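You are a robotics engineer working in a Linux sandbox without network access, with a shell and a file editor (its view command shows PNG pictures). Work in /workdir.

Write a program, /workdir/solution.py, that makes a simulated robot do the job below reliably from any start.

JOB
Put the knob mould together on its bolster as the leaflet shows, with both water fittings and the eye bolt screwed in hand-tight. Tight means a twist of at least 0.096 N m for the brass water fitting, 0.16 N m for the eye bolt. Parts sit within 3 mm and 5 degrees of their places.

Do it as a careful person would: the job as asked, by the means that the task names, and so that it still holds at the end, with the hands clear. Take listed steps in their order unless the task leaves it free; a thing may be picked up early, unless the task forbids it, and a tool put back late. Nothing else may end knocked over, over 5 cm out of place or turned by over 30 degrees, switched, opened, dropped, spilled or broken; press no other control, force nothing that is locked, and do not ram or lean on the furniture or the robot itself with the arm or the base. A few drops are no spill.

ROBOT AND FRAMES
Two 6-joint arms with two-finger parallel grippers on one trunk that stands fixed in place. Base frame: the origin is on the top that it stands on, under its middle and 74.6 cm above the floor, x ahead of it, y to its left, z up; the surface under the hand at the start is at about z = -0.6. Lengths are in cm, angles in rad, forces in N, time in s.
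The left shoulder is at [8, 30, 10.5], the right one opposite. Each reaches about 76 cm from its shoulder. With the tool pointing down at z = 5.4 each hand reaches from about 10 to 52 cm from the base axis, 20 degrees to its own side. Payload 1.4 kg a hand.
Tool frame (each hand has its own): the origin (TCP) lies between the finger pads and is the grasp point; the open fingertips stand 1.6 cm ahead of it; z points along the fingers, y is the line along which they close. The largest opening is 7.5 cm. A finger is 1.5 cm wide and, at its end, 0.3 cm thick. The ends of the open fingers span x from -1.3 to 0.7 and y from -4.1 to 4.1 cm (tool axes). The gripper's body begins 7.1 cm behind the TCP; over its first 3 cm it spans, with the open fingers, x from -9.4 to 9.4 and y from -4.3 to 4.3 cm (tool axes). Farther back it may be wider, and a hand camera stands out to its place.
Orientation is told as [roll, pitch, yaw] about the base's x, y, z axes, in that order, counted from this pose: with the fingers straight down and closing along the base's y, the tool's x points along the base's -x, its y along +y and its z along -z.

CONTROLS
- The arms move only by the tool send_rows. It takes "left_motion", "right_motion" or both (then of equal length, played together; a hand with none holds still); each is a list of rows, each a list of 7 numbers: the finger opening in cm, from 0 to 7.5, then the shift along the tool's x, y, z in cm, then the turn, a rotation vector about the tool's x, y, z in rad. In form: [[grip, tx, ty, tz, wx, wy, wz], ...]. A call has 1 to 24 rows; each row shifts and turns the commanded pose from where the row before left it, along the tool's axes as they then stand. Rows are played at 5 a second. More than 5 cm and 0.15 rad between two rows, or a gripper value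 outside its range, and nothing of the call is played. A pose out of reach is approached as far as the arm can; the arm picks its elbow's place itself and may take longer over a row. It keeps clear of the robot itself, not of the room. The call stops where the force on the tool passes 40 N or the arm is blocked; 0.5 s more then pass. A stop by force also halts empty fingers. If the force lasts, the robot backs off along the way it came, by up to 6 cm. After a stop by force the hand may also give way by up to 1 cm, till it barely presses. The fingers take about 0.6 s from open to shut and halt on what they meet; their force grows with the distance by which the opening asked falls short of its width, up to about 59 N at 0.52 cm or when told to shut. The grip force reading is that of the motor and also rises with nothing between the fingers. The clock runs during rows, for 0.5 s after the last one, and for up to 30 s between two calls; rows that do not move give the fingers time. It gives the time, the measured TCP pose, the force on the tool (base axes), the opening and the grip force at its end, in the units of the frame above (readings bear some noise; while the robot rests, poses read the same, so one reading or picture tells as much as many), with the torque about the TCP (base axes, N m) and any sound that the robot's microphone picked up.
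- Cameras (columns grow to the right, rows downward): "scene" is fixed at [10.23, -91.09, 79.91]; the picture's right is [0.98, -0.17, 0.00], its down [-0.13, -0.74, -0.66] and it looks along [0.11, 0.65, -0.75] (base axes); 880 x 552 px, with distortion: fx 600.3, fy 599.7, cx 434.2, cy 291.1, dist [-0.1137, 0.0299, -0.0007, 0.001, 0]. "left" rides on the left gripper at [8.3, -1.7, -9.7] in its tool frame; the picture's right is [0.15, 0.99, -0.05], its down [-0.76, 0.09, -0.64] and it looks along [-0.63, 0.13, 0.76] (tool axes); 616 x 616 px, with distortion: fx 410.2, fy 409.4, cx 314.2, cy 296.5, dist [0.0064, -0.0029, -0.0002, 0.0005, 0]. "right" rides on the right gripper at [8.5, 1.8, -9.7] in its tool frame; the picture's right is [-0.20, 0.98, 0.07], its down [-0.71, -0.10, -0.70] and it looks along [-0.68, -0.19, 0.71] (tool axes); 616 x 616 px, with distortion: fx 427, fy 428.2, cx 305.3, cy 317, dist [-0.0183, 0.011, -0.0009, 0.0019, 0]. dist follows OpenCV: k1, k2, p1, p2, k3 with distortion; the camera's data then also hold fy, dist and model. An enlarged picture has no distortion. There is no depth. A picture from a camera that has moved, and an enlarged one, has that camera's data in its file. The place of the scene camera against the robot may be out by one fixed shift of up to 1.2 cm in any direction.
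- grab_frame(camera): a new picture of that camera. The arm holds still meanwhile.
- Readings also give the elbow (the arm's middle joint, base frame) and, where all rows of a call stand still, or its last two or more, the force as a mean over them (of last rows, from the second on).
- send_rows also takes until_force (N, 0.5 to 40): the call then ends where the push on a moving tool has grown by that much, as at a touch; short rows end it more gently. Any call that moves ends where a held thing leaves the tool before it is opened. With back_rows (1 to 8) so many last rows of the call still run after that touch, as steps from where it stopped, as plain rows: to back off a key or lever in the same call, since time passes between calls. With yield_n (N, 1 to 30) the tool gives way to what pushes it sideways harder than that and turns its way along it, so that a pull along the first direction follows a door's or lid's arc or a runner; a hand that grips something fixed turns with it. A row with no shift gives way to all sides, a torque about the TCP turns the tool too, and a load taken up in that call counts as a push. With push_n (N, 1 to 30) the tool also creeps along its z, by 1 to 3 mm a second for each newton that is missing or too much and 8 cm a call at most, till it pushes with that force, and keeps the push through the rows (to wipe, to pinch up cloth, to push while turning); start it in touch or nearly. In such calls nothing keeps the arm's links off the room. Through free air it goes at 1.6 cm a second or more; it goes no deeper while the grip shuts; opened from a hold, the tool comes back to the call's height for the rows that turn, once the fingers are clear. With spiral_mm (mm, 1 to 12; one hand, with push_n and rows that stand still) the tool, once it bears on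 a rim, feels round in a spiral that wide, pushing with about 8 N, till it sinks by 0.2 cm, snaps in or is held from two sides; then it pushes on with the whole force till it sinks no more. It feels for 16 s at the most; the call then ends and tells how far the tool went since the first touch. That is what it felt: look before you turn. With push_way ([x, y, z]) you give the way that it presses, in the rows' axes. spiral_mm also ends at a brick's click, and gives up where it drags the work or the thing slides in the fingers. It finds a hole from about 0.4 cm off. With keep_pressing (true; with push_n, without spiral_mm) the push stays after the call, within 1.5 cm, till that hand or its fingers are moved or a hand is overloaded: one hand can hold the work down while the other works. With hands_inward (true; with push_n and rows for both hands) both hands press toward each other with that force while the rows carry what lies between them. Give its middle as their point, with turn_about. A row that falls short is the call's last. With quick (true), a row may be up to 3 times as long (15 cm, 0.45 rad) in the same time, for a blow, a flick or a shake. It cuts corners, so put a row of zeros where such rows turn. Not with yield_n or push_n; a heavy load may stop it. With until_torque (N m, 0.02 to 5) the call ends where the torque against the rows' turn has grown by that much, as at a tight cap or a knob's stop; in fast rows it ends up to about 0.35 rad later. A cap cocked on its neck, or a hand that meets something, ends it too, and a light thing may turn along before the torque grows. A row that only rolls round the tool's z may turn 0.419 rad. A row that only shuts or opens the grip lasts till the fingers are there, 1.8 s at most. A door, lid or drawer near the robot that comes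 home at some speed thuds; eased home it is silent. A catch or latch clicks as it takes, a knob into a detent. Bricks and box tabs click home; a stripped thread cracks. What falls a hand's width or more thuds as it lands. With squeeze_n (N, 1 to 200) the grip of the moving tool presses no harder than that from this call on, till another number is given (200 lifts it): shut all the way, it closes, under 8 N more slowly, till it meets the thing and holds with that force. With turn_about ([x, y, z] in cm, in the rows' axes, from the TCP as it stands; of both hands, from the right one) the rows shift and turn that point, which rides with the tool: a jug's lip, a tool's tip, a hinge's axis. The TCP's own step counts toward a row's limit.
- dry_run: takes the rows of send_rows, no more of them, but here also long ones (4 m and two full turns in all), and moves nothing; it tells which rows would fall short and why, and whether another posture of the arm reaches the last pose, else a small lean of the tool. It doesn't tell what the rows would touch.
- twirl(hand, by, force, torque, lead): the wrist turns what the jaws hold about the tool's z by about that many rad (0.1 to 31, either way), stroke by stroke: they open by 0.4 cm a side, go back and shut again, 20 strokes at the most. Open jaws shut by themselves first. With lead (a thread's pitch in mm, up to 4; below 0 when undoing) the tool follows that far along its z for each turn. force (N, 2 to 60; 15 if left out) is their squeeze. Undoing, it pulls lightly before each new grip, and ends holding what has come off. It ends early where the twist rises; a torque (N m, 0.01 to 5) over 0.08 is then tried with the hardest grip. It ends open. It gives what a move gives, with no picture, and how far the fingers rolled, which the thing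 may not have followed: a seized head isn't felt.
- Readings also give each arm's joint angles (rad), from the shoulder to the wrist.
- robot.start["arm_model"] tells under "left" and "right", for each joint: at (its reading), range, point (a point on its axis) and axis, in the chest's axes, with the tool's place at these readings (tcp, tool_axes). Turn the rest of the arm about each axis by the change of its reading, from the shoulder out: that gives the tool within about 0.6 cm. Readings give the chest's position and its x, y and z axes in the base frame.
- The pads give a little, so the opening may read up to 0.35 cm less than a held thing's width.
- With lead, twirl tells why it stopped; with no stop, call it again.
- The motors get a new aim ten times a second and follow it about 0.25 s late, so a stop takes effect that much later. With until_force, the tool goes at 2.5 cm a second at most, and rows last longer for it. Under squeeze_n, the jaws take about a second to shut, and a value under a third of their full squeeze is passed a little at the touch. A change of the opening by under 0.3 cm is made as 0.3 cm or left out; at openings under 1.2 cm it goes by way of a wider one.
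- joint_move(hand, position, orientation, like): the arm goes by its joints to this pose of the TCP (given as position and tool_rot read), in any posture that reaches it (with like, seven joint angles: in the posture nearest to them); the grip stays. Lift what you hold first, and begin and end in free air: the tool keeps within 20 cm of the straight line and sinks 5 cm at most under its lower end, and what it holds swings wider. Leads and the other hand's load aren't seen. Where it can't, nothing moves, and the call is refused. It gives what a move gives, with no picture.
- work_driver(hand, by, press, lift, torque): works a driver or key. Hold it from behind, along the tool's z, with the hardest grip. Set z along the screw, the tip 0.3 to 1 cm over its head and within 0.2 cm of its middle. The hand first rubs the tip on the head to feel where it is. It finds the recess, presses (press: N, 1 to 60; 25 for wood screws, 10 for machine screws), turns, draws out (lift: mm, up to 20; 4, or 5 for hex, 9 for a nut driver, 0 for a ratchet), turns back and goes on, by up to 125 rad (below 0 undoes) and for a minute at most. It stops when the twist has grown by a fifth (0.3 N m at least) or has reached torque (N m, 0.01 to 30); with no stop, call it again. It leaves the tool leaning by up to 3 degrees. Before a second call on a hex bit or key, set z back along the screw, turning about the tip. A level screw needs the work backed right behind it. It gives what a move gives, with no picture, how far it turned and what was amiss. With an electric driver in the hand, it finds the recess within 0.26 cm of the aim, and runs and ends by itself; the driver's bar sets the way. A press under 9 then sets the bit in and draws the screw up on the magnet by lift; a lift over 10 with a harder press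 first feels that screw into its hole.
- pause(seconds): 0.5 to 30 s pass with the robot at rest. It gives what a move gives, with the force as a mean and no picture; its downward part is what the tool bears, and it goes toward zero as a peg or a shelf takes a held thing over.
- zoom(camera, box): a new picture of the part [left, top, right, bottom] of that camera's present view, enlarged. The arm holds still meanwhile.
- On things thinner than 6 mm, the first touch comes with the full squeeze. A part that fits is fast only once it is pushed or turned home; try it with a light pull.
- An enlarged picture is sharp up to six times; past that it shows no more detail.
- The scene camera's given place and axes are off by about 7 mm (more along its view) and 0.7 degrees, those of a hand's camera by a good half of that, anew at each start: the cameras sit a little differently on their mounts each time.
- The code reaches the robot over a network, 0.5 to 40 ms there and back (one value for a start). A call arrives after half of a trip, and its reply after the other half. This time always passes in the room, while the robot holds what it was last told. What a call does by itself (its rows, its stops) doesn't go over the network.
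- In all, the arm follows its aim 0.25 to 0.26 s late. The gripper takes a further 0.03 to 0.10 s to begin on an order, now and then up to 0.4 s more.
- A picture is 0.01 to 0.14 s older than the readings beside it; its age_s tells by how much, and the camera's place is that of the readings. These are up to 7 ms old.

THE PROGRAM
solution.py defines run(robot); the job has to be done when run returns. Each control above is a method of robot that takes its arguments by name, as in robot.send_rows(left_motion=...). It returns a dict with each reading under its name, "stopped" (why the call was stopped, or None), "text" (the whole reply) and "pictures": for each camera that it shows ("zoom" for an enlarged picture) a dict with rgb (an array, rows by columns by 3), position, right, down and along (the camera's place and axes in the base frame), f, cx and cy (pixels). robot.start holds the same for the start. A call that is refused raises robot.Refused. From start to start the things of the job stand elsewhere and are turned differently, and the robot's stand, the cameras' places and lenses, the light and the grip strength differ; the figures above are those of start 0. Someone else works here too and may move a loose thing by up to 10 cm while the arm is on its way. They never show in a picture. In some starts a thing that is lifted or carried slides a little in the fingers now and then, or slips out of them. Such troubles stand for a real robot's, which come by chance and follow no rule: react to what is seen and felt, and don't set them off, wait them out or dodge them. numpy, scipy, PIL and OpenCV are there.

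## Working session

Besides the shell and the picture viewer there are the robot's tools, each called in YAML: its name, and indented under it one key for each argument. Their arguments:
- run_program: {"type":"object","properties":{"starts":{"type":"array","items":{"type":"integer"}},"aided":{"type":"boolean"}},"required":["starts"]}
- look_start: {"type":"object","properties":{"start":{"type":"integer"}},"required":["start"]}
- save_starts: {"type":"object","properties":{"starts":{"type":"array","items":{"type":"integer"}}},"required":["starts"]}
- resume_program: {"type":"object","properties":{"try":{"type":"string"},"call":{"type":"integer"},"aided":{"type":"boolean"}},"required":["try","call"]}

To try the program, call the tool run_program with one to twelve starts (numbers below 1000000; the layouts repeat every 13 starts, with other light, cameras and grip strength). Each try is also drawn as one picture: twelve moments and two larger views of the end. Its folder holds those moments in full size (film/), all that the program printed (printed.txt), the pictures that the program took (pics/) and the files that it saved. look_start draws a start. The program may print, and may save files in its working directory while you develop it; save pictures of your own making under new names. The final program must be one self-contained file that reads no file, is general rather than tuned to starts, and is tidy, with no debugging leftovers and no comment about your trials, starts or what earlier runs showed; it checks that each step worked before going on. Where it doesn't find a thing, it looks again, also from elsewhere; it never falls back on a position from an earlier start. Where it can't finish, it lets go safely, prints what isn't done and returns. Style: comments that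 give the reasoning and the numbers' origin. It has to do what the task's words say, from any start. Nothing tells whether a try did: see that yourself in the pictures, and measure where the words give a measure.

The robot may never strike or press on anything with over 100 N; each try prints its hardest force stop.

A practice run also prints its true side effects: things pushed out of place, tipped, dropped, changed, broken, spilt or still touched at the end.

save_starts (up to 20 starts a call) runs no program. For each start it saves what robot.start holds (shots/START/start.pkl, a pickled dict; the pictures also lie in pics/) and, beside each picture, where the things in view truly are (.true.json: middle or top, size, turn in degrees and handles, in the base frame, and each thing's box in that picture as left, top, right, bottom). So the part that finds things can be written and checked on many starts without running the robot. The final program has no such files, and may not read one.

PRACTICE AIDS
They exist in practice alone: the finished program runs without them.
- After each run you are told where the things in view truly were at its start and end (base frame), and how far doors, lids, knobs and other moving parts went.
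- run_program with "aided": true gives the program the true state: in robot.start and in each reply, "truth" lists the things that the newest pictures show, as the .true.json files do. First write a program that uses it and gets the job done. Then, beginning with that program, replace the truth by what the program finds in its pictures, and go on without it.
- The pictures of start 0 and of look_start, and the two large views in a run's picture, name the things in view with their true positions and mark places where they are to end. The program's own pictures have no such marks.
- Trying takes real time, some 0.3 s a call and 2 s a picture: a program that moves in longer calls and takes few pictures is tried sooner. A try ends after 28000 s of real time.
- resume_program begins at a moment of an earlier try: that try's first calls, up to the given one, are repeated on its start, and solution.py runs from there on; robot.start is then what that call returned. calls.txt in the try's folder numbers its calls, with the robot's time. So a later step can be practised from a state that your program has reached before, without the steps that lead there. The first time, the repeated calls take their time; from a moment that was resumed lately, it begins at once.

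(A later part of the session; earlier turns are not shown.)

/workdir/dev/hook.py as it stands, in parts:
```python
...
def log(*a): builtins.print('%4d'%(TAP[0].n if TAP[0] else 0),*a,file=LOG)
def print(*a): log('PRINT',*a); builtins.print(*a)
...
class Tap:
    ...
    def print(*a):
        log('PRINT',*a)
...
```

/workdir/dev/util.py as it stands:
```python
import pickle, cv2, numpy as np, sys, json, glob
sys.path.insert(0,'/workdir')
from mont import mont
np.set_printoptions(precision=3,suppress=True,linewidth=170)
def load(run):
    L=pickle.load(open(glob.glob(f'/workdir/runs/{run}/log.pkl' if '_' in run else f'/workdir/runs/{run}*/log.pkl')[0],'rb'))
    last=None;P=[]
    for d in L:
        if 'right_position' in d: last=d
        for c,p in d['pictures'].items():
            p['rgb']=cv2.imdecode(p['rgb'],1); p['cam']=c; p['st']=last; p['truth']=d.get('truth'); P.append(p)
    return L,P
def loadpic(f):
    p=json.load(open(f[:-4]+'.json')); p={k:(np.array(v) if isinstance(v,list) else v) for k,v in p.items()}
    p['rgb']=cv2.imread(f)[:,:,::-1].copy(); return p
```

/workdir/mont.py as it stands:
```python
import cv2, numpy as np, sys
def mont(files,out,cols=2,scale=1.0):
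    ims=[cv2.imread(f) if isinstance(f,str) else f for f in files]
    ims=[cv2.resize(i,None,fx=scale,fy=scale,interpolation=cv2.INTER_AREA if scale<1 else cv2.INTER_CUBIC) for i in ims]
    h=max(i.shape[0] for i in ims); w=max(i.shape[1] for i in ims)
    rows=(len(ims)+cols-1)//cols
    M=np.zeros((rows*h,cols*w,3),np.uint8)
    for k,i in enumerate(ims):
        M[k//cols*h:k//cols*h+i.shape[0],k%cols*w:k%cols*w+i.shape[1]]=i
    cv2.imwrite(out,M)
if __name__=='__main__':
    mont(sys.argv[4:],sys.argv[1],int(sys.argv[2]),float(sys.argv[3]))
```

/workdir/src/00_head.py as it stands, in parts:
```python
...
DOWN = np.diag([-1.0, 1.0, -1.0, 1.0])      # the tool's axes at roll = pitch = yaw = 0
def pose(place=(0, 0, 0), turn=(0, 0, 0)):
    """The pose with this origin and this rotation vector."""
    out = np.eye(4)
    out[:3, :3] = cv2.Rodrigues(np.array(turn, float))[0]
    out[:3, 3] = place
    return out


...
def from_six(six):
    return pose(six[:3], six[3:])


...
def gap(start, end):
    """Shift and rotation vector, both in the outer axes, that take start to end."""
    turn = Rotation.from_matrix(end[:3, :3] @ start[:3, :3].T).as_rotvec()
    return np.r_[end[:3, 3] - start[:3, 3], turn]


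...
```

```bash
cd /workdir; cat src/30_view.py; ls dev; cat dev/mk.sh; cat dev/hook.py; cat dev/ed.py; ls runs | tail -30
```

```text
# ---------------------------------------------------------------------------------- pictures

class View:
    """A picture with its lens, and the pose (eye) from which it was taken."""

    def __init__(self, picture, eye, hand=()):
        # The slight blur takes the edge off the cameras' grain.
        self.image = cv2.GaussianBlur(picture["rgb"].astype(np.float32), (0, 0), 0.6)
        self.size = np.array(self.image.shape[1::-1])
        self.focal = np.array([picture["f"], picture.get("fy", picture["f"])])
        self.centre = np.array([picture["cx"], picture["cy"]])
        self.dist = np.array(picture.get("dist", np.zeros(5)), float)
        self.eye = eye
        self.hand = list(hand)      # (shape, pose in the camera's frame) of what rides along
        self.fields = {}

    def project(self, points):
        local = carry(inv(self.eye), points)
        depth = np.maximum(local[..., 2], 0.1)
        x, y = local[..., 0] / depth, local[..., 1] / depth
        k1, k2, p1, p2, k3 = self.dist
        r = np.minimum(x * x + y * y, 2.0)
        bent = [x * k + 2 * p1 * x * y + p2 * (r + 2 * x * x), y * k + p1 * (r + 2 * y * y) + 2 * p2 * x * y]
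        return np.stack(bent, -1) * self.focal + self.centre

    def inside(self, pixels):
        return ((pixels > 3) & (pixels < self.size - 4)).all(-1)

    def pixels_per_cm(self, point):
        return self.focal[0] / max(carry(inv(self.eye), point)[2], 3.0)

    def shows(self, points, others=()):
        """Which points lie in the picture, hidden neither by the hand nor by the other things."""
        clear = self.inside(self.project(points))
        for shape, frame in [(s, self.eye @ f) for s, f in self.hand] + list(others):
            back = inv(frame)
            clear[clear] = ~shape.hides(carry(back, points[clear]), carry(back, self.eye[:3, 3]), margin=0.08)
        return clear

    def edges_of(self, shape, frame, others=()):
        edges = shape.seen_from(carry(inv(frame), self.eye[:3, 3]))
        return edges[self.shows(carry(frame, edges[:, :3]), others)]

    def across(self, edges, frame):
        """Where these edge points fall in the picture, and the direction across each edge."""
        pixels = self.project(carry(frame, edges[:, :3]))
        along = unit(self.project(carry(frame, edges[:, :3] + 0.01 * edges[:, 3:])) - pixels)
        return pixels, along[:, ::-1] * (1, -1)

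    def nearest_edges(self, pixels, normals, reach):
        """How far along each normal the picture has an edge, and how clear it is (0 to 1)."""
        span = np.ceil(reach) + 1.5
        steps = np.arange(-span, span + 0.01, 0.5)
        profile = 0
        for aside in (-1.5, 0.0, 1.5):
            line = pixels + aside * normals[:, ::-1] * (1, -1)
            spots = (line[:, None] + steps[None, :, None] * normals[:, None]).astype(np.float32)
            profile = profile + cv2.remap(self.image, spots[..., 0], spots[..., 1], cv2.INTER_CUBIC,
                                          borderMode=cv2.BORDER_REPLICATE) / 3
        slope = np.sqrt(((profile[:, 2:] - profile[:, :-2]) ** 2).mean(-1))
        a, b, c = slope[:, :-2], slope[:, 1:-1], slope[:, 2:]
        steps = steps[2:-2]
        # Grain makes slopes of up to 2 grey levels a pixel; one of 10 is a plain edge.
        merit = np.where((b >= a) & (b > c) & (b > 2.0), np.sqrt(b) * np.exp(-(steps / reach) ** 2), 0)
        pick = np.arange(len(merit)), merit.argmax(1)
        a, b, c, found = a[pick], b[pick], c[pick], merit[pick] > 0
        offset = steps[pick[1]] + 0.25 * (a - c) / np.minimum(a - 2 * b + c, -1e-6)
        return np.where(found, offset, 0), np.where(found, np.clip((b - 1.5) / 8.5, 0, 1), 0)

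    def edge_field(self, blur):
        """The picture's edges, smeared out by about blur pixels, as complex numbers up to 1.

        Their angle is twice the edge's normal, as an edge may be dark on either side."""
        level = round(2 * np.log2(max(blur, 1)))
        if level not in self.fields:
            blur = 2 ** (level / 2)
            gx, gy = (cv2.Sobel(self.image, -1, *order, ksize=5, scale=1 / 128) for order in ((1, 0), (0, 1)))
            field = np.dstack([(gx * gx - gy * gy).mean(-1), (2 * gx * gy).mean(-1)])
            field /= norm(field)[..., None] + 2.5 ** 2      # every edge well above the grain counts the same
            field = cv2.GaussianBlur(field, (0, 0), blur) * np.float32(np.hypot(1, 0.6 * blur))
            field /= np.maximum(norm(field), 1)[..., None]
            self.fields[level] = field[..., 0] + 1j * field[..., 1]
        return self.fields[level]

    def likeness(self, edges, frame, shifts, slop):
        """How well the picture shows these edges, within slop cm, for each shift of their pose."""
        edges = edges[::len(edges) // 100 + 1]
        normals = self.across(edges, frame)[1] @ (1, -1j)
        pixels = self.project(carry(frame, edges[:, :3]) + shifts[:, None])
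        column, row = np.clip(pixels.round(), 0, self.size - 1).astype(int).T
        field = self.edge_field(slop * self.pixels_per_cm(frame[:3, 3]))
        return ((field[row, column].T * normals ** 2).real * self.inside(pixels)).sum(1) / max(len(edges), 1)

    def on_mat(self, points):
        """Which points show the green of the bench's mat, under any of the cameras' colour casts."""
        column, row = np.clip(self.project(points).round(), 0, self.size - 1).astype(int).T
        red, green, blue = self.image[row, column].T
        return (green > 1.2 * red) & (green > 0.95 * blue)


TINY = 1e-4
TINY_STEPS = [from_six(step) for step in TINY * np.eye(6)]


def fit(views, shape, guess, spread, reach, others=()):
    """Lays a shape's edges on those in the pictures.

    spread: how far the guess may be off, as six numbers in the shape's own axes.
    reach: how far (cm) from the guess the edges are sought at first; it then shrinks to a pixel,
    or to the third of a millimetre to which the shapes are known.
    Gives the pose, the share of the visible edge points that found an edge, and their number.
    """
    frame, stiffness = guess, 1 / np.maximum(spread, 1e-5) ** 2
    finest = max(0.035, 1.3 / max(view.pixels_per_cm(guess[:3, 3]) for view in views))
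    rounds = max(0, int(np.ceil(np.log(reach / finest) / np.log(1.5))))
    seen_at, share, count = None, 0.0, 0
    for span in [reach] + [reach / 1.5 ** n for n in range(rounds)] + [finest] * 3:
        if seen_at is None or norm(gap(seen_at, frame) * (1, 1, 1, 4, 4, 4)) > 0.1:
            seen_at, seen = frame, [view.edges_of(shape, frame, others) for view in views]
        count = sum(len(edges) for edges in seen)
        if count < 12:
            return frame, 0.0, count
        slopes, offsets, clarity, widths = [], [], [], []
        for view, edges in zip(views, seen):
            if len(edges):
                pixels, normals = view.across(edges, frame)
                width = max(1.3, span * view.pixels_per_cm(frame[:3, 3]))
                offset, clear = view.nearest_edges(pixels, normals, width)
                moved = np.array([carry(frame @ step, edges[:, :3]) for step in TINY_STEPS])
                slopes.append(((view.project(moved) - pixels) * normals).sum(-1).T / TINY)
                offsets.append(offset)
                clarity.append(clear)
                widths.append(np.full(len(edges), width))
        slopes, offsets, clarity, widths = (np.concatenate(a) for a in (slopes, offsets, clarity, widths))
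        strayed, step = to_six(inv(guess) @ frame), np.zeros(6)
        for _ in range(5):          # reweighted least squares, so that foreign edges drop out
            agree = clarity / (1 + ((offsets - slopes @ step) / (0.45 * widths)) ** 2) ** 2
            weighted = slopes.T * agree / widths ** 2
            step = np.linalg.solve(weighted @ slopes + np.diag(stiffness), weighted @ offsets - stiffness * strayed)
        frame, share = frame @ from_six(step), agree.mean()
    return frame, share, count


def best(fits):
    """The fit that explains the most edges."""
    return max(fits, key=lambda found: found[1] * np.sqrt(found[2]))


def track(view, shape, guess, shifts, spread, others=()):
    """As fit, for a shape that may also stand at any of these shifts from the guess."""
    scores = view.likeness(view.edges_of(shape, guess, others), guess, shifts, 0.1)
    starts = [np.zeros(3)]
    for _ in range(3):
        scores[norm(shifts - starts[-1]) < 0.25] = -1
        starts.append(shifts[scores.argmax()])
    return best(fit([view], shape, at(*start) @ guess, spread, 0.25, others) for start in starts)


def top_view(view, z, middle, half, cell):
    """The picture redrawn as a map of the level plane at height z, and where that map is valid."""
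    ticks = np.arange(-half, half + cell / 2, cell)
    x, y = np.meshgrid(middle[0] + ticks, middle[1] + ticks)
    points = np.stack([x, y, np.full_like(x, z)], -1)
    pixels = view.project(points).astype(np.float32)
    valid = view.shows(points[::2, ::2].reshape(-1, 3)).reshape(points[::2, ::2].shape[:2])
    valid = cv2.erode(cv2.resize(valid.astype(np.uint8), x.shape), np.ones((3, 3))) > 0
    smooth = cv2.GaussianBlur(view.image, (0, 0), 1.2)
    return cv2.remap(smooth, pixels[..., 0], pixels[..., 1], cv2.INTER_LINEAR), valid, points


def outline_matches(view, shape, z, yaws, count):
    """The best few level poses at height z for a flat-topped shape, by its top edges' directions."""
    cell = 0.25
    middle = view.eye[:2, 3] + 14 * unit(view.eye[:2, 2])
    image, valid, points = top_view(view, z, middle, 24, cell)
    gx, gy = cv2.Sobel(image, -1, 1, 0), cv2.Sobel(image, -1, 0, 1)
    # Doubled angles, as an edge may be dark on either side; every plain edge counts the same.
    field = np.array([(gx * gx - gy * gy).mean(-1), (2 * gx * gy).mean(-1)])
    field *= valid / (np.hypot(*field) + 30.0 ** 2)
    field = [cv2.GaussianBlur(layer, (0, 0), 1.0) for layer in field]
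    edges = shape.edges[(np.abs(shape.edges[:, 2]) < 0.01) & (np.abs(shape.edges[:, 5]) < 0.01)]
    half = int(norm(edges[:, :2]).max() / cell) + 2
    scores = []
    for yaw in yaws:
        spots = np.round(carry(at(yaw=yaw), edges[:, :3])[:, :2] / cell).astype(int) + half
        angle = 2 * (np.arctan2(edges[:, 4], edges[:, 3]) + yaw) + PI
        score = 0
        for layer, part in zip(field, (np.cos(angle), np.sin(angle))):
            kernel = np.zeros((2 * half + 1,) * 2, np.float32)
            np.add.at(kernel, (spots[:, 1], spots[:, 0]), part)
            score = score + cv2.filter2D(layer, -1, kernel, borderType=cv2.BORDER_CONSTANT)
        scores.append(score)
    scores, found = np.array(scores), []
    for _ in range(count):
        k, row, column = np.unravel_index(scores.argmax(), scores.shape)
        found.append(at(*points[row, column], yaws[k]))
        scores[max(k - 3, 0):k + 4, max(row - 5, 0):row + 6, max(column - 5, 0):column + 6] = -np.inf
    return found


base0.py
base1.py
c1.pkl
c1.py
c2.pkl
c2.py
c3.py
c4.py
c5.py
collect.py
d0.py
d1.py
d2.py
d3.py
e1.py
e2.py
e3.py
e4.py
ed.py
f1.py
f2.pkl
f2.py
geo0.py
hook.py
k1.pkl
k1.py
k2.pkl
k2.py
k3.py
k4.py
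k5.py
k6.py
l1.py
lay.json
lib.py
mk.sh
mklay.py
ov.py
r1.py
r2.py
r3.py
raw.py
sh.py
shp.py
st.py
tr.py
util.py
x0.py
x1.py
x2.py
#!/bin/bash
# mk.sh [RUN CALL] [extra files]: dev solution
cd /workdir; cat src/*.py dev/hook.py > solution.py
if [ -n "$1" ] && [ "$1" != - ]; then printf "resume_from('/workdir/runs/%s/s%04d.pkl')\n" $1 $2 >> solution.py; fi
shift; shift; for f in "$@"; do echo "$f" >> solution.py; done
python -c "import ast;ast.parse(open('/workdir/solution.py').read())"
# ---- dev hook
import pickle, json, os, time, traceback, builtins
np.set_printoptions(precision=3,suppress=True,linewidth=200)
LOG=open('dev.txt','w',buffering=1); TAP=[None]
def log(*a): builtins.print('%4d'%(TAP[0].n if TAP[0] else 0),*a,file=LOG)
def print(*a): log('PRINT',*a); builtins.print(*a)
def short(r): return [l for l in r['text'].split('\n') if l and not l.startswith(('left_','right_','right joints','chest','clock','truth'))]
class Tap:
    def __init__(s,robot):
        s.r=robot; s.start=robot.start; s.Refused=robot.Refused; s.log=[]; s.n=0; s.rec('start',{},robot.start); TAP[0]=s
    def rec(s,name,k,r):
        d=dict(r); d['pictures']={c:{a:(v if a!='rgb' else cv2.imencode('.png',v)[1]) for a,v in p.items()} for c,p in r.get('pictures',{}).items()}
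        d['call']=name; d['args']=k; s.log.append(d); s.last=r
    def __getattr__(s,name):
        def f(**k):
            flush(); r=getattr(s.r,name)(**k); s.n+=1; s.rec(name,k,r)
            if name not in('zoom','grab_frame') and short(r): log('   [%s]'%name,short(r))
            return r
        return f
    def save(s): flush(); pickle.dump(s.log,open('log.pkl','wb')); pickle.dump(FITLOG,open('fits.pkl','wb'))
def drawv(v,items,others=()):
    im=np.clip(v.image[:,:,::-1]*1.2,0,255).astype(np.uint8).copy()
    for sh,T in items:
        for u in v.project(carry(T,v.edges_of(sh,T,others)[:,:3])):
            cv2.circle(im,tuple(np.round(u*8).astype(int).tolist()),9,(255,0,255),-1,cv2.LINE_AA,3)
    return im[::-1,::-1]
FITS=[]; FITLOG=[]; _fit=fit; CTX=['']; NAME=['']; PART=[None]
def fit(views,shape,guess,spread,reach,others=()):
    r=_fit(views,shape,guess,spread,reach,others)
    if CTX[-1] in('refind','regard','refind_mould','gauge_in_seat') and not(PART[0].twin and shape is PART[0].twin.shape): FITS.append((r,views[0],shape,others,CTX[-1]))
    return r
def top(): return max(FITS,key=lambda f:f[0][1]*f[0][2]**.5)
def flush():
    if FITS:
        r,v,sh,o,c=top(); FITS.clear()
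        cv2.imwrite('d%04d_%s.jpg'%(TAP[0].n,c),drawv(v,[(sh,r[0])],o)); FITLOG.append(dict(n=TAP[0].n,ctx=c,name=NAME[0],eye=v.eye,T=r[0],share=r[1],mount=JOB[0].arm.mount,opening=JOB[0].arm.opening,scale=JOB[0].bench.scale))
def share(): return 'share %.2f/%d'%top()[0][1:] if FITS else ''
JOB=[None]
def around(cls,name,before=None,after=None):
    f=getattr(cls,name)
    def g(s,*a,**k):
        CTX.append(name); b=before(s,*a) if before else None
        try: r=f(s,*a,**k)
        except Trouble as e: log('!!',name,e); raise
        finally: CTX.pop()
        if after: after(s,b,r,*a)
        return r
    setattr(cls,name,g)
def truth(name):
    key={'IN':'brass','OUT':'brass'}.get(name.split()[0],name.split()[0]); T=TAP[0].last.get('truth') or []
    b=[t for t in T if t['name']=='mould bolster']
    if b:
        b=b[0]; B=inv(at(*b['centre'][:2],b['foot_top_z'][1],b['yaw']*DEG)); s=(b['size'][0]+b['size'][1])/32
        return [(carry(B,(*t['centre'][:2],t['foot_top_z'][0]))/s,round(t['yaw']-b['yaw']),t['tilt']) for t in T if key in t['name']]
def _init(s,*a): JOB[0]=s
around(Job,'__init__',_init)
def snap(s):
    b=s.bench; a=s.arm
    pickle.dump(dict(errors=s.kin.errors,mount=a.mount,aim=a.aim,grip=a.grip,scale=b.scale,table=b.table,mould=(b.mould.pose,b.mould.shape.__dict__),mat=b.mat,covered=b.covered,strangers=b.strangers,
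      parts=[(p.pose,p.done) for p in b.parts],holders=[h.pose for h in b.holders]),open('s%04d.pkl'%TAP[0].n,'wb'))
def _m(s,p): NAME[0]=p.name; PART[0]=p; snap(s); log('=====',p.name,'clock',[d['clock'] for d in TAP[0].log if 'clock' in d][-1],'cpu %.0f'%time.process_time())
around(Job,'mount',_m,lambda s,b,r,p:log('DONE',p.name,to_six(inv(s.bench.mould.pose@at(*p.seat))@p.pose),truth(p.name)))
for n in('take','lift','start','push_home','screw','tighten','lower','let_go','set_down','back_off','travel','withdraw'): around(Job,n,lambda s,*a:log('--',CTX[-1]))
around(Job,'grasp_for',None,lambda s,b,r,p,*a:log('grasp',s.kin.inverse(p.pose@r[0]),'lean %.2f'%(PI-tilt_of(r[0])),r[1]))
around(Job,'grip',None,lambda s,b,r,p,w,*a:log('grip',r,s.arm.opening,'%.2f'%w,s.arm.squeeze))
around(Job,'regard',lambda s:s.held,lambda s,b,r:log('regard',gap(b,s.held),share(),'op',s.arm.opening))
around(Bench,'refind',lambda s,p,*a:p.pose,lambda s,b,r,p,*a:log('refind',r,gap(b,p.pose),share()))
around(Bench,'refind_mould',lambda s:s.mould.pose,lambda s,b,r:log('mould',gap(b,s.mould.pose),share()))
around(Bench,'gauge_in_seat',None,lambda s,b,r,p:log('gauge',r,'%.2f'%s.proud(p),share()))
around(Bench,'calibrate',None,lambda s,b,r:log('scale',s.scale,s.kin.errors,to_six(s.mould.pose)))
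around(Bench,'search',None,lambda s,b,r,t,*a:log('search',t.name,r and to_six(t.pose)))
around(Bench,'locate',lambda s,t:log('LOCATE',t.name))
def _p(s,b,r,*a):
    j=JOB[0]
    if j.load and CTX[-1] in('start','screw','tighten','lower'):
        log('    at',to_six(inv(j.bench.mould.pose@at(*j.load.seat))@s.tool@j.held),'lead',gap(s.tool,s.aimed),'F',s.force,'M',s.torque[2],s.opening,r or '')
    elif CTX[-1]=='lift': log('    lift %.2f lead %.2f F %.0f'%(s.tool[2,3],gap(s.tool,s.aimed)[2],s.force[2]),s.opening)
around(Arm,'play',None,_p); around(Arm,'wait',None,_p)
_run=run
def run(robot):
    tap=Tap(robot)
    try: _run(tap)
    except Exception as e: log(traceback.format_exc()); print("CRASH",e)
    finally: tap.save()
def resume_from(path):
    d=pickle.load(open(path,'rb'))
    def survey(b):
        a=b.arm; a.kin.errors=d['errors']; a.mount=d['mount']; a.aim=d['aim']; a.grip=d['grip']; b.scale=d['scale']; b.table=d['table']; b.cells[:,2]=b.table
        b.mould=Thing('bolster',bolster_shape(),b.scale,360); b.mould.pose=d['mould'][0]; b.mould.shape.__dict__.update(d['mould'][1]); b.mat,b.covered,b.strangers=d['mat'],d['covered'],d['strangers']
        b.parts,b.holders=make_kit(b.scale)
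        for p,q in zip(b.parts,d['parts']): p.pose,p.done=q
        for h,q in zip(b.holders,d['holders']): h.pose=q
        for t in b.parts+b.holders+[b.mould]: t.lost=False
    Bench.survey=survey; m=Job.mount; Job.mount=lambda s,p:p.done or m(s,p)
    i=Arm.__init__; st=pickle.load(open(os.path.dirname(path)+'/log.pkl','rb'))[0]
    def init(a,robot):
        now=robot.start; robot.start=dict(st,pictures={c:dict(p,rgb=cv2.imdecode(p['rgb'],1)) for c,p in st['pictures'].items()}); i(a,robot); a.note(robot.pause(seconds=.5))
    Arm.__init__=init
def drop_test(names=None,quick=True,seed=0,upto=14):
    left={}; play=Arm.play
    def p(a,path,**k):
        j=JOB[0]
        if j.load and 'travel' in CTX and (names is None or j.load.name.split()[0] in names):
            n=left.setdefault(j.load.name,np.random.RandomState(seed+int(j.bench.scale*1e6)+len(left)).randint(2,upto))
            left[j.load.name]=n-len(path)
            if 0<n<=len(path):
                play(a,list(path[:n])); a.grip=min(a.opening+.5,7.5); play(a,[a.aim]*2); a.grip=0; play(a,[a.aim]*3); log('DROP at',a.tool[:3,3]); raise Trouble('test drop')
        return play(a,path,**k)
    Arm.play=p; m=Job.mount
    def mount(s,part):
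        try: m(s,part)
        except Trouble as e:
            builtins.print('FAILED',e); log('FAILED',e)
            if s.load: s.set_down()
    Job.mount=mount
    global print
    def print(*a):
        log('PRINT',*a)
    if quick:
        def screw(s,part):
            s.arm.roll(max(s.arm.roll_room(1)-.1,0),PITCH,until_torque=.08,squeeze_n=15); s.follow(); part.seat[2]+=s.bench.proud(part)
        Job.screw=screw
def sub(p,a,b):
    p='/workdir/src/'+p if '/' not in p else p
    s=open(p).read(); assert s.count(a)==1,(p,a,s.count(a)); open(p,'w').write(s.replace(a,b))
def between(p,a,b,new):
    p='/workdir/src/'+p; s=open(p).read(); i=s.index(a); j=s.index(b,i); open(p,'w').write(s[:i]+new+s[j:])
011_start10
011_start2
011_start3
012_start5
013_start10
013_start5
014_start0
014_start1
014_start3
014_start5
015_start5
016_start5
017_start5
018_start0
019_start0
020_start0
020_start10
020_start3
020_start7
020_start8
020_start9
021_start0
021_start10
021_start3
021_start8
022_start3
023_start10
024_start10
025_start2
025_start9
```

```bash
cd /workdir; cat dev/raw.py dev/sh.py; python dev/sh.py 025_start9 480 545 a | cut -c1-200 | head -80
```

```text
from util import *
L=pickle.load(open(f'/workdir/runs/{sys.argv[1]}/log.pkl','rb'))
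for n in range(int(sys.argv[2]),min(len(L),int(sys.argv[3])+1)):
    d=L[n]
    if 'right_position' in d:
        m=np.array(d['args'].get('right_motion',[[0]*7]))
        print(n,'t',d['clock'],len(m),m[:,1:4].sum(0).round(2),'|',d['right_position'],d['right_tool_rot'],'F',d['right_force'],'M',d['right_torque'],d['right_opening'],d['right_gripper_force'],[l[:60] for l in d['text'].split('\n') if l and not l.startswith(('left_','right','chest','clock','truth'))] or '')
import sys,re,glob
f=glob.glob(f'/workdir/runs/{sys.argv[1]}/dev.txt')[0]; a,b=int(sys.argv[2]),int(sys.argv[3]); mode=sys.argv[4] if len(sys.argv)>4 else 'a'
out=[]
for l in open(f):
    m=re.match(r'\s*(\d+) ',l)
    if 'joints allow' in l and 'stopped' not in l: continue
    if not m or not a<=int(m[1])<=b: continue
    if ' at [' in l:
        v=[float(x) for x in re.findall(r'-?\d+\.?\d*',l)]
        if mode=='t': out.append('%d:%.2f/%.3f/%.2f/%.2f '%(v[0],v[6],v[12],v[16],v[17]))
        if mode=='a': out.append('%d %.2f %.2f %.2f r %.0f %.0f %.0f L %.2f %.2f %.2f F %.0f\n'%(v[0],*v[1:4],*[1e3*x for x in v[4:7]],*v[7:10],v[15]))
    else: out.append(re.sub(r'(?<!\d)0\.','.',re.sub(r' +',' ',l.replace('array','')).replace('[ ','[')).lstrip()[:190].rstrip()+'\n')
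print(''.join(out))
481 refind True [-.191 -.144 .411 .012 -.007 -.006] share .38/191
484 refind True [-.074 -.117 .135 .004 -.004 -.01 ] share .42/189
493 grip True 3.66 3.80 54.4
493 -- lift
494 lift 2.50 lead .58 F -2 3.66
495 lift 5.07 lead .39 F -1 3.66
496 regard [.045 .05 .014 -.047 -. . ] share .47/161 op 3.66
496 -- set_down
496 -- travel
500 -- lower
501 32.18 -28.88 0.30 r 1733 58 60 L -0.92 1.12 0.18 F -1
502 31.95 -29.07 0.12 r 1738 45 51 L -0.90 1.09 0.18 F -0
503 32.01 -29.20 0.02 r 1736 41 51 L -0.90 1.16 0.07 F -0
504 32.02 -29.20 -0.04 r 1736 40 55 L -0.91 1.18 -0.07 F -0
505 32.07 -29.28 -0.22 r 1734 36 56 L -0.83 1.22 -0.10 F -1
506 32.07 -29.27 -0.30 r 1741 33 53 L -0.84 1.21 -0.19 F 0
507 32.07 -29.29 -0.30 r 1744 27 54 L -0.81 1.20 -0.38 F 2
508 32.06 -29.27 -0.32 r 1744 27 54 L -0.83 1.19 -0.56 F 2
509 32.06 -29.24 -0.36 r 1749 29 52 L -0.86 1.19 -0.69 F 2
510 32.06 -29.17 -0.35 r 1749 30 53 L -0.93 1.18 -0.90 F 1
510 -- let_go
514 -- take
514 grasp [-1.707 .417 1.864 1.191 .779 -2.004] lean .89 3.803743213217496
514 -- travel
519 refind True [.554 -.955 -.327 .013 .014 .029] share .54/117
523 refind True [.103 -.039 .152 . -.004 . ] share .59/107
531 !! take the fingers did not get hold of it
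531 PRINT The eye bolt: the fingers did not get hold of it.
531 -- back_off
534 -- take
534 grasp [-1.677 .458 1.806 1.202 .783 -1.997] lean .89 3.804317331222496
534 -- travel
538 refind True [.014 -.201 -.157 .051 .012 -.004] share .52/117
542 refind True [-.042 -.009 .161 -.005 -.004 -.002] share .56/107
```

```bash
cd /workdir/dev; cat util.py | head -30; cat > q1.py <<'E'
from util import *
import sys
run=sys.argv[1]; a,b=int(sys.argv[2]),int(sys.argv[3])
L=pickle.load(open(f'/workdir/runs/{run}/log.pkl','rb'))
from scipy.spatial.transform import Rotation
def P(d): return pose(d["right_position"], Rotation.from_euler("xyz", d["right_tool_rot"]).as_rotvec()) @ DOWN
C=P(L[0])
for n,d in enumerate(L[:b+1]):
    if n==0 or 'right_position' not in d: continue
    for r in d['args'].get('right_motion',[]): C=C@from_six(r[1:])
    if d.get('stopped'): C=P(d)
    t=[l[:200] for l in d['text'].split('\n') if l and not l.startswith(('left_','right','chest','clock','truth'))]
    if n>=a: print(n,len(d['args'].get('right_motion',[])),gap(P(d),C).round(3),np.array(d['right_joint angles']).round(2),t or '')
E
python q1.py 025_start9 490 535
```

```text
import pickle, cv2, numpy as np, sys, json, glob
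sys.path.insert(0,'/workdir')
from mont import mont
np.set_printoptions(precision=3,suppress=True,linewidth=170)
def load(run):
    L=pickle.load(open(glob.glob(f'/workdir/runs/{run}/log.pkl' if '_' in run else f'/workdir/runs/{run}*/log.pkl')[0],'rb'))
    last=None;P=[]
    for d in L:
        if 'right_position' in d: last=d
        for c,p in d['pictures'].items():
            p['rgb']=cv2.imdecode(p['rgb'],1); p['cam']=c; p['st']=last; p['truth']=d.get('truth'); P.append(p)
    return L,P
def loadpic(f):
    p=json.load(open(f[:-4]+'.json')); p={k:(np.array(v) if isinstance(v,list) else v) for k,v in p.items()}
    p['rgb']=cv2.imread(f)[:,:,::-1].copy(); return pTraceback (most recent call last):
  File "/workdir/dev/q1.py", line 7, in <module>
    C=P(L[0])
  File "/workdir/dev/q1.py", line 6, in P
    def P(d): return pose(d["right_position"], Rotation.from_euler("xyz", d["right_tool_rot"]).as_rotvec()) @ DOWN
                     ^^^^
NameError: name 'pose' is not defined
```

```bash
cd /workdir/dev; cat lib.py | head; sed -i 's/^from util import \*/from lib import */' q1.py; python q1.py 025_start9 490 535
```

```text
import glob
from util import *
for _f in sorted(glob.glob('/workdir/src/[0-9]*.py')): exec(compile(open(_f).read(),_f,'exec'))
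def drawv(v,items,k=1,gain=1,others=()):
    im=cv2.resize(np.clip(v.image[:,:,::-1]*gain,0,255).astype(np.uint8),None,fx=k,fy=k,interpolation=cv2.INTER_CUBIC)
    for sh,T in items:
        for u in v.project(carry(T,v.edges_of(sh,T,others)[:,:3])):
            cv2.circle(im,tuple(np.round(((u+.5)*k-.5)*8).astype(int).tolist()),7,(255,0,255),-1,cv2.LINE_AA,3)
    return im
def campose(p):
490 1 [ 0.2   -0.733 -1.217 -0.024 -0.006 -0.035] [-0.35  0.94  0.    1.14  1.4   1.04  0.99] 
491 1 [ 0.257 -0.748 -1.397 -0.03  -0.007 -0.031] [-0.35  0.94  0.    1.14  1.4   1.04  0.99] 
492 1 [ 0.252 -0.862 -1.378 -0.037 -0.012 -0.03 ] [-0.35  0.94  0.    1.14  1.4   1.04  0.99] 
493 2 [ 0.442 -0.782 -1.318 -0.033 -0.021 -0.034] [-0.35  0.94  0.    1.14  1.41  1.05  0.99] 
494 6 [ 0.091 -0.424  0.6   -0.009 -0.01  -0.041] [-0.35  0.94  0.    1.09  1.44  1.07  0.99] 
495 5 [-0.005 -0.261  0.41  -0.004 -0.003 -0.04 ] [-0.35  0.91  0.    1.03  1.52  1.07  0.99] 
497 2 [-0.022 -0.143  0.377  0.009 -0.015 -0.043] [-0.36  0.76  0.    1.05  1.52  1.05  0.97] 
498 3 [-0.207  0.012  0.222  0.004 -0.003 -0.043] [-0.4   0.56  0.    1.41  1.52  1.1   0.93] 
499 15 [-0.959  1.122  0.197 -0.004 -0.014 -0.048] [-1.75  0.4   0.    1.6   1.39  1.05  1.11] 
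500 4 [-0.967  1.113 -0.233  0.006 -0.016 -0.045] [-1.76  0.5   0.    1.78  1.1   1.06  1.1 ] 
501 4 [-0.974  1.108  0.182 -0.003 -0.015 -0.047] [-1.78  0.5   0.    1.82  1.08  1.05  1.1 ] 
502 2 [-0.958  1.079  0.192 -0.006 -0.014 -0.045] [-1.79  0.49  0.    1.84  1.07  1.04  1.1 ] 
503 2 [-0.959  1.143  0.074 -0.005 -0.016 -0.047] [-1.79  0.49  0.    1.84  1.06  1.04  1.1 ] 
504 2 [-0.972  1.157 -0.069 -0.004 -0.018 -0.049] [-1.79  0.49  0.    1.84  1.06  1.04  1.1 ] 
505 1 [-0.898  1.202 -0.102 -0.001 -0.021 -0.046] [-1.79  0.49  0.    1.85  1.05  1.04  1.1 ] 
506 2 [-0.905  1.186 -0.197  0.    -0.016 -0.043] [-1.8   0.5   0.    1.85  1.04  1.04  1.1 ] 
507 1 [-0.88   1.171 -0.39   0.004 -0.011 -0.04 ] [-1.8   0.5   0.    1.85  1.04  1.04  1.09] 
508 1 [-0.904  1.156 -0.574  0.007 -0.009 -0.04 ] [-1.8   0.5   0.    1.85  1.04  1.04  1.09] 
509 2 [-0.928  1.151 -0.708  0.007 -0.001 -0.041] [-1.8   0.5   0.    1.85  1.04  1.03  1.09] 
510 1 [-1.011  1.135 -0.92   0.008  0.004 -0.042] [-1.8   0.5   0.    1.85  1.04  1.03  1.09] 
511 3 [-0.94   1.08  -0.08   0.004 -0.006 -0.039] [-1.76  0.54  0.    1.79  1.07  1.04  1.1 ] 
512 2 [-0.93   1.1   -0.11   0.004 -0.006 -0.039] [-1.76  0.54  0.    1.79  1.07  1.03  1.1 ] 
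513 4 [-0.946  0.967  0.166 -0.009 -0.004 -0.038] [-1.76  0.5   0.    1.74  1.16  1.03  1.1 ] 
514 2 [-0.986  0.997  0.036 -0.006 -0.005 -0.039] [-1.76  0.49  0.    1.74  1.16  1.03  1.1 ] 
515 3 [-0.984  1.009  0.091 -0.002 -0.007 -0.039] [-1.75  0.41  0.    1.6   1.39  1.03  1.11] 
516 24 [-1.052  1.237 -0.03  -0.005 -0.009 -0.038] [-1.65  0.35  0.    1.54  1.51  0.79 -1.73] 
517 2 [-1.078  1.107 -0.053 -0.007 -0.009 -0.036] [-1.66  0.31  0.    1.6   1.51  0.77 -2.  ] 
518 2 [-1.045  1.081 -0.424  0.009  0.001 -0.041] [-1.66  0.38  0.    1.7   1.39  0.78 -2.  ] 
520 4 [-0.994  0.984 -0.28  -0.003  0.001 -0.033] [-1.64  0.47  0.    1.67  1.34  0.79 -1.99] 
521 1 [-1.23   1.151 -0.072 -0.008  0.001 -0.045] [-1.66  0.45  0.    1.72  1.31  0.79 -1.99] 
522 1 [-1.234  1.144 -0.02  -0.005 -0.002 -0.047] [-1.66  0.44  0.    1.73  1.3   0.79 -1.98] 
524 5 [-0.96   0.744 -0.356 -0.011 -0.005 -0.034] [-1.64  0.5   0.    1.72  1.26  0.79 -1.99] 
525 1 [-1.366  1.261 -0.389 -0.     0.003 -0.041] [-1.66  0.48  0.    1.77  1.22  0.78 -1.99] 
526 1 [-1.323  1.34  -0.456  0.009  0.007 -0.04 ] [-1.66  0.48  0.    1.78  1.21  0.78 -1.98] 
527 1 [-1.321  1.33  -0.523  0.015  0.01  -0.041] [-1.66  0.48  0.    1.77  1.21  0.78 -1.98] 
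528 1 [-1.261  1.339 -0.59   0.014  0.011 -0.039] [-1.66  0.48  0.    1.77  1.22  0.78 -1.97] 
529 1 [-1.282  1.328 -0.646  0.014  0.015 -0.037] [-1.66  0.48  0.    1.77  1.22  0.78 -1.97] 
530 1 [-1.292  1.327 -0.713  0.014  0.018 -0.034] [-1.66  0.48  0.    1.77  1.22  0.78 -1.97] 
531 1 [-1.382  1.326 -0.75   0.013  0.019 -0.035] [-1.66  0.48  0.    1.77  1.22  0.78 -1.97] 
532 2 [-1.282  1.006 -0.81  -0.002  0.016 -0.035] [-1.66  0.48  0.    1.76  1.23  0.78 -1.97] 
533 15 [-1.059  1.024  0.156 -0.011  0.002 -0.037] [-1.66  0.34  0.    1.58  1.51  0.79 -1.97] 
534 2 [-1.069  0.984  0.086 -0.009 -0.    -0.038] [-1.66  0.34  0.    1.58  1.51  0.79 -1.97] 
535 1 [-1.087  1.071  0.208 -0.008  0.    -0.039] [-1.66  0.34  0.    1.57  1.52  0.79 -1.97] 
```

```bash
cd /workdir/dev; python q1.py 025_start9 0 490 | grep -n "\['" | cut -c1-330 | head -30; python q1.py 025_start9 0 490 | awk 'NR%12==0' | cut -c1-70
```

```text
22 11 [-0.218 -0.022  0.199 -0.002  0.005  0.01 ] [ 0.36  0.04  0.    
43 1 [-0.175  0.007 -0.146 -0.008  0.005  0.005] [1.   0.47 0.   1.62 
57 6 [-0.088  0.133  0.479  0.01   0.    -0.003] [ 0.5   0.06  0.    1
75 2 [-0.093  0.125  0.08   0.003 -0.005 -0.007] [ 0.5   0.07  0.    1
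89 4 [-0.253  0.159  0.089 -0.003  0.001  0.01 ] [0.86 0.38 0.   1.5  
104 6 [-0.117  0.004  0.218  0.005 -0.005 -0.001] [0.35 0.18 0.   1.72
121 9 [-0.105  0.222  0.166 -0.007 -0.001  0.005] [ 1.    0.51  0.    
143 6 [-0.123  0.099  0.127 -0.002  0.002  0.001] [0.   0.12 0.   1.58
164 20 [-0.17   0.104  0.163  0.003 -0.004  0.001] [ 0.    0.06  0.   
183 1 [-0.117  0.327 -0.186  0.006 -0.002 -0.007] [-0.27  0.13  0.    
201 2 [-0.392  0.025 -0.238  0.003  0.001 -0.013] [-0.39  0.43  0.    
222 11 [-0.513  0.08   0.023 -0.003 -0.003 -0.025] [-1.06  0.12  0.   
242 3 [ 0.174  0.388  0.061  0.002 -0.006 -0.011] [0.68 0.32 0.   1.4 
266 1 [ 0.323  0.205  0.255  0.002 -0.009 -0.024] [0.7  0.38 0.   1.32
284 2 [-0.382  0.036 -0.18  -0.001  0.002 -0.026] [-0.69  0.78  0.    
302 1 [-0.355  0.166 -0.205  0.005 -0.002 -0.026] [-0.69 -0.28  0.    
322 3 [-0.197  0.312  0.008 -0.002 -0.002 -0.023] [-0.05  0.2   0.    
341 3 [-0.408  0.293 -0.044 -0.004 -0.001 -0.03 ] [-0.3   0.32  0.    
364 11 [-0.013  0.347 -0.169 -0.    -0.011 -0.041] [-0.31 -0.78  0.   
386 6 [ 0.147  0.449  0.037 -0.003 -0.003 -0.033] [-0.    0.12  0.    
410 4 [ 1.122  0.483 -0.059  0.006 -0.008 -0.041] [0.91 0.35 0.   1.43
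424 2 [-0.305  0.07  -0.322  0.004  0.001 -0.041] [-0.53  0.31  0.    
439 3 [ 0.246  0.226  0.054  0.    -0.008 -0.032] [0.11 0.3  0.   1.42
463 5 [-0.607  0.671 -0.139 -0.002 -0.003 -0.032] [-0.63  0.12  0.    
483 1 [ 0.158 -0.355  0.112 -0.001 -0.008 -0.044] [-0.34  0.93  0.    
```

```bash
cd /workdir/dev; cat > q2.py <<'E'
from lib import *
import sys
from scipy.spatial.transform import Rotation
def P(d): return pose(d["right_position"], Rotation.from_euler("xyz", d["right_tool_rot"]).as_rotvec()) @ DOWN
for run in sys.argv[1:]:
  L=pickle.load(open(f'/workdir/runs/{run}/log.pkl','rb'))
  C=P(L[0]); print(run); acc=[]
  for n,d in enumerate(L[:1100]):
    if n==0 or 'right_position' not in d: continue
    m=d['args'].get('right_motion',[])
    for r in m: C=C@from_six(r[1:])
    if d.get('stopped'): C=P(d); print(n,'stop'); acc=[]
    if len(m)>=6:
        acc.append(gap(P(d),C))
        if len(acc)==6: print(n,np.mean(acc,0).round(3)); acc=[]
E
python q2.py 021_start0 021_start3; head -c 900 ../runs/025_start9/calls.txt; echo; sed -n 22,23p ../runs/025_start9/calls.txt | cut -c1-600
```

```text
021_start0
26 [-0.067  0.062  0.003 -0.003 -0.001 -0.004]
68 [-0.044  0.155 -0.074 -0.003 -0.002  0.003]
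96 [ 0.034 -0.032 -0.14  -0.01  -0.004 -0.   ]
124 [ 0.066  0.034 -0.18  -0.003 -0.004 -0.002]
152 [ 0.098  0.029 -0.25  -0.006 -0.003 -0.01 ]
181 stop
234 [ 0.059  0.066 -0.061  0.007  0.    -0.012]
261 [ 0.085  0.016 -0.206  0.002 -0.003 -0.012]
289 [ 0.021  0.028 -0.27   0.004 -0.003 -0.01 ]
319 [ 0.039  0.048 -0.321  0.004 -0.004 -0.011]
347 [ 0.087 -0.032 -0.321  0.002 -0.004 -0.01 ]
374 [ 0.047 -0.01  -0.349  0.003 -0.001 -0.012]
402 [ 0.066  0.002 -0.422  0.005  0.001 -0.007]
430 [ 0.059  0.004 -0.412  0.003 -0.    -0.011]
457 stop
502 [-0.041 -0.061 -0.113 -0.     0.002 -0.011]
534 [-0.006  0.04  -0.112  0.001  0.    -0.013]
565 [ 0.058  0.064 -0.134  0.005 -0.002 -0.016]
598 [-0.005  0.026 -0.162  0.007 -0.001 -0.019]
630 [-0.001  0.119 -0.192  0.009 -0.002 -0.016]
652 stop
731 [ 0.241  0.028  0.206  0.002 -0.001 -0.015]
803 [ 0.283 -0.048  0.116  0.003 -0.002 -0.022]
887 [ 0.02   0.074 -0.192  0.003  0.002 -0.024]
995 [-0.131 -0.019 -0.111 -0.002 -0.003 -0.021]
021_start3
22 [-0.079 -0.007 -0.04   0.002  0.001  0.001]
68 [-0.059  0.04  -0.16  -0.     0.002  0.004]
92 [-0.041  0.017 -0.066 -0.001 -0.002 -0.   ]
111 [-0.051 -0.05  -0.042  0.001 -0.002  0.004]
133 [-0.03  -0.014 -0.051 -0.001 -0.    -0.001]
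146 stop
200 [-0.105 -0.017 -0.128 -0.004 -0.    -0.015]
218 [-0.121 -0.096 -0.05  -0.014 -0.    -0.018]
238 [-0.175  0.047  0.003 -0.006  0.001 -0.021]
251 stop
315 [-0.116 -0.002 -0.106  0.004  0.005 -0.014]
352 [-0.058  0.078 -0.186  0.009  0.004 -0.017]
386 [-0.005  0.038 -0.12   0.006  0.003 -0.016]
424 [-0.04   0.087 -0.062  0.008  0.005 -0.014]
457 [-0.037  0.008 -0.063  0.007  0.001 -0.01 ]
464 stop
567 [-0.02   0.04   0.075 -0.005 -0.004 -0.009]
710 [ 0.072 -0.029 -0.225 -0.007 -0.003 -0.01 ]
822 [-0.051  0.14  -0.08  -0.001 -0.005 -0.011]
1 2.5 s send_rows
2 5.3 s send_rows
3 5.3 s grab_frame
4 6.8 s send_rows
5 6.8 s grab_frame
6 9.6 s send_rows
7 9.6 s grab_frame
8 11.3 s send_rows
9 11.4 s grab_frame
10 13.2 s send_rows
11 13.2 s grab_frame
12 14.9 s send_rows
13 14.9 s grab_frame
14 16.8 s send_rows
15 16.8 s grab_frame
16 18.6 s send_rows
17 18.6 s grab_frame
18 24.4 s send_rows
19 24.4 s grab_frame
20 25.6 s send_rows
21 25.6 s grab_frame
22 28.3 s send_rows
23 28.4 s grab_frame
24 29.3 s send_rows
25 29.3 s grab_frame
26 34.0 s send_rows
27 34.0 s grab_frame
28 36.6 s send_rows
29 36.6 s grab_frame
30 39.2 s send_rows
31 39.2 s grab_frame
32 40.6 s send_rows
33 40.6 s grab_frame
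34 42.0 s send_rows
35 42.0 s grab_frame
36 74.3 s send_rows
37 75.1 s send_rows
38 75.8 s send_rows
39 75.8 s zoom
40 77.2 s send_rows
41 77.2 s zoom
42 79.0 s send_rows
43 79.7 s send_rows
44 81.2 s send_rows
45 83.0 s send_rows
46 84.1 s
22 28.3 s send_rows
23 28.4 s grab_frame
```

```bash
cd /workdir; ls -la runs/025_start*/log.pkl; df -h . | tail -1; free -g | head -2; grep -n -E "LOCATE|search|DROP|=====" runs/025_start9/dev.txt | cut -d: -f2- | cut -c1-70 | awk '{printf "%s %s %s|", $1,$2,$3} END{print ""}' | head -c 3000; cat dev/d0.py dev/d3.py
```

```text
-rw-r--r-- 1 agent agent 763287729 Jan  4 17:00 runs/025_start2/log.pkl
-rw-r--r-- 1 agent agent 227619443 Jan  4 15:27 runs/025_start9/log.pkl
/dev/vda        252G  6.8G   75G   9% /
               total        used        free      shared  buff/cache   available
Mem:               3           0           2           0           1           3
35 search cavity|35 search square|35 search long|35 search round|35 search oblong|35 search locating|35 search IN|35 search OUT|35 search thick|35 search thin|35 search sprue|35 search eye|35 ===== IN|53 DROP at|86 ===== OUT|106 DROP at|109 LOCATE OUT|120 search OUT|123 LOCATE OUT|134 search OUT|150 search OUT|154 LOCATE OUT|165 search OUT|169 LOCATE OUT|180 search OUT|184 LOCATE OUT|195 search OUT|206 LOCATE OUT|217 search OUT|233 search OUT|238 LOCATE OUT|249 search OUT|265 search OUT|269 LOCATE OUT|280 search OUT|285 LOCATE OUT|296 search OUT|303 LOCATE OUT|314 search OUT|318 LOCATE OUT|329 search OUT|335 LOCATE OUT|346 search OUT|362 search OUT|366 LOCATE OUT|377 search OUT|393 search OUT|409 search OUT|409 ===== eye|430 DROP at|433 LOCATE eye|444 search eye|460 search eye|476 search eye|581 LOCATE eye|592 search eye|688 ===== round|891 ===== oblong|938 DROP at|941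 LOCATE oblong|952 search oblong|1029 LOCATE oblong|1040 search oblong|1042 LOCATE oblong|1053 search oblong|1069 search oblong|1077 LOCATE oblong|1088 search oblong|1090 LOCATE oblong|1101 search oblong|1117 search oblong|1137 ===== thick|1155 DROP at|1158 LOCATE thick|1169 search thick|1218 ===== thin|1238 DROP at|1241 LOCATE thin|1252 search thin|1255 LOCATE thin|1266 search thin|1282 search thin|1298 search thin|1340 LOCATE thin|1351 search thin|1354 LOCATE thin|1365 search thin|1381 search thin|1397 search thin|1400 LOCATE thin|1411 search thin|1427 search thin|1482 ===== cavity|1502 DROP at|1505 LOCATE cavity|1516 search cavity|1532 search cavity|1548 search cavity|1548 ===== sprue|1567 DROP at|1570 LOCATE sprue|1581 search sprue|1585 LOCATE sprue|1596 search sprue|1612 search sprue|1617 LOCATE sprue|1629 search sprue|1656 ===== locating|1675 DROP at|1678 LOCATE locating|1689 search locating|
from lib import *
D=pickle.load(open('c2.pkl','rb'))
def dataset(st,tags=('survey_r','survey_t','cal')):
    d=D[st]; L,P=load(RUNS[st]); K=Kinematics(L[0]); K.errors=d['errors']; M,Mc=d['M'],d['Mc']; b=d['b']
    X=d['B']@inv(at(*b['centre'][:2],b['foot_top_z'][1],b['yaw']*DEG)); H=hand_shape(7.5)
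    V=[View(p,K.forward(K.inverse(campose(p)@inv(M),False,np.array(p['st']['right_joint angles'])[JOINTS]))@Mc,[(H,inv(Mc))]) for p in P if p.get('tag') in tags and p['cam']=='right']
    return K,V,d['B'],d['sfit'],[(t['name'],X@at(*t['centre'][:2],t['foot_top_z'][0],t['yaw']*DEG)) for t in lay[str(st%13)]]
class Replay:
    class Refused(Exception): pass
    def __init__(s,run):
        s.L=pickle.load(open(f'/workdir/runs/{run}/log.pkl','rb')); s.n=0; s.start=s.get(0)
    def get(s,n):
        d=dict(s.L[n]); d['pictures']={c:dict(p,rgb=cv2.imdecode(p['rgb'],1)) for c,p in d['pictures'].items()}; return d
    def __getattr__(s,name):
        def f(**k):
            s.n+=1; assert s.L[s.n]['call']==name,(s.n,name,s.L[s.n]['call']); return s.get(s.n)
        return f
if __name__=='__main__':
    r=Replay('014_start3'); be=Bench(Arm(r)); Bench.find_parts=lambda s:0; be.survey()
    mont([drawv(v,[])[::-1,::-1] for v in be.views[:8]],'/workdir/v/a.png',4,.62)
from d0 import *
import time
KEY=lambda n:{'IN':'brass','OUT':'brass'}.get(n.split()[0],n.split()[0])
_rec=Bench.recognise; REC=[]
def rec(s,th,*a):
    r=_rec(s,th,*a); REC.append((th,*r)); return r
Bench.recognise=rec
Bench.locate=lambda s,t:print('LOCATE',t.name,end=' ')
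def report(be,TR):
    for p in be.holders+be.parts:
        if p.pose is None: continue
        if p in be.holders: T=[t for n,t in TR if any(KEY(q.name) in n for q in p.parts)]; t=at(*np.mean([t[:3,3] for t in T],0),yaw_of(T[0]))
        else: t=min([t for n,t in TR if KEY(p.name) in n],key=lambda t:norm(t[:2,3]-p.pose[:2,3]))
        d=norm(t[:2,3]-p.pose[:2,3]); y=abs(wrap(yaw_of(t)-yaw_of(p.pose),p.period))*(p.period>.5)
        R=[r for r in REC if r[0] is p]
        print('%s %.0f/%.0f%s'%(p.name[:5],100*max(r[2] for r in R),100*max([r[2] for r in R if norm(r[1][:2,3]-p.pose[:2,3])>1],default=0),' WRONG %.1f %.2f'%(d,y) if d>.6 or y>.12 else ''),end=', ')
def mapim(be):
    im=np.zeros((MAP*MAP,3),np.uint8); im[be.mat]=(0,130,0); im[be.covered]=(0,0,160); im=im.reshape(MAP,MAP,3)
    for P,c in((be.obstacles(),(255,255,255)),(be.strangers,(0,160,255))):
        ij=np.clip(np.round(P[:,:2]-be.kin.foot+60).astype(int),0,MAP-1); im[ij[:,0],ij[:,1]]=c
    return cv2.resize(im[:45:-1,::-1],None,fx=3,fy=3,interpolation=0)
if __name__=='__main__':
  for a in sys.argv[1:]:
    t0=time.time()
    if '_' in a:
        r=Replay(a); be=Bench(Arm(r)); be.survey(); b=[t for t in r.start['truth'] if t['name']=='mould bolster'][0]
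        X=be.bolster@inv(at(*b['centre'][:2],b['foot_top_z'][1],b['yaw']*DEG)); TR=[(t['name'],X@at(*t['centre'][:2],t['foot_top_z'][0],t['yaw']*DEG)) for d in r.L[:36] for t in d.get('truth') or []]
    else:
        K,V,B,s,TR=dataset(int(a)); be=Bench(type('A',(),dict(kin=K))); be.views=V; be.scale=s; be.table=B[2,3]-3.5*s; be.mould=Thing('b',bolster_shape(),s,360); be.mould.pose=B
        be.parts,be.holders=make_kit(s); be.cells[:,2]=be.table; be.find_parts()
    print(a,'%.0fs'%(time.time()-t0),end=' '); report(be,TR); print(flush=True); cv2.imwrite(f'/workdir/v/map_{a}.png',mapim(be))
```

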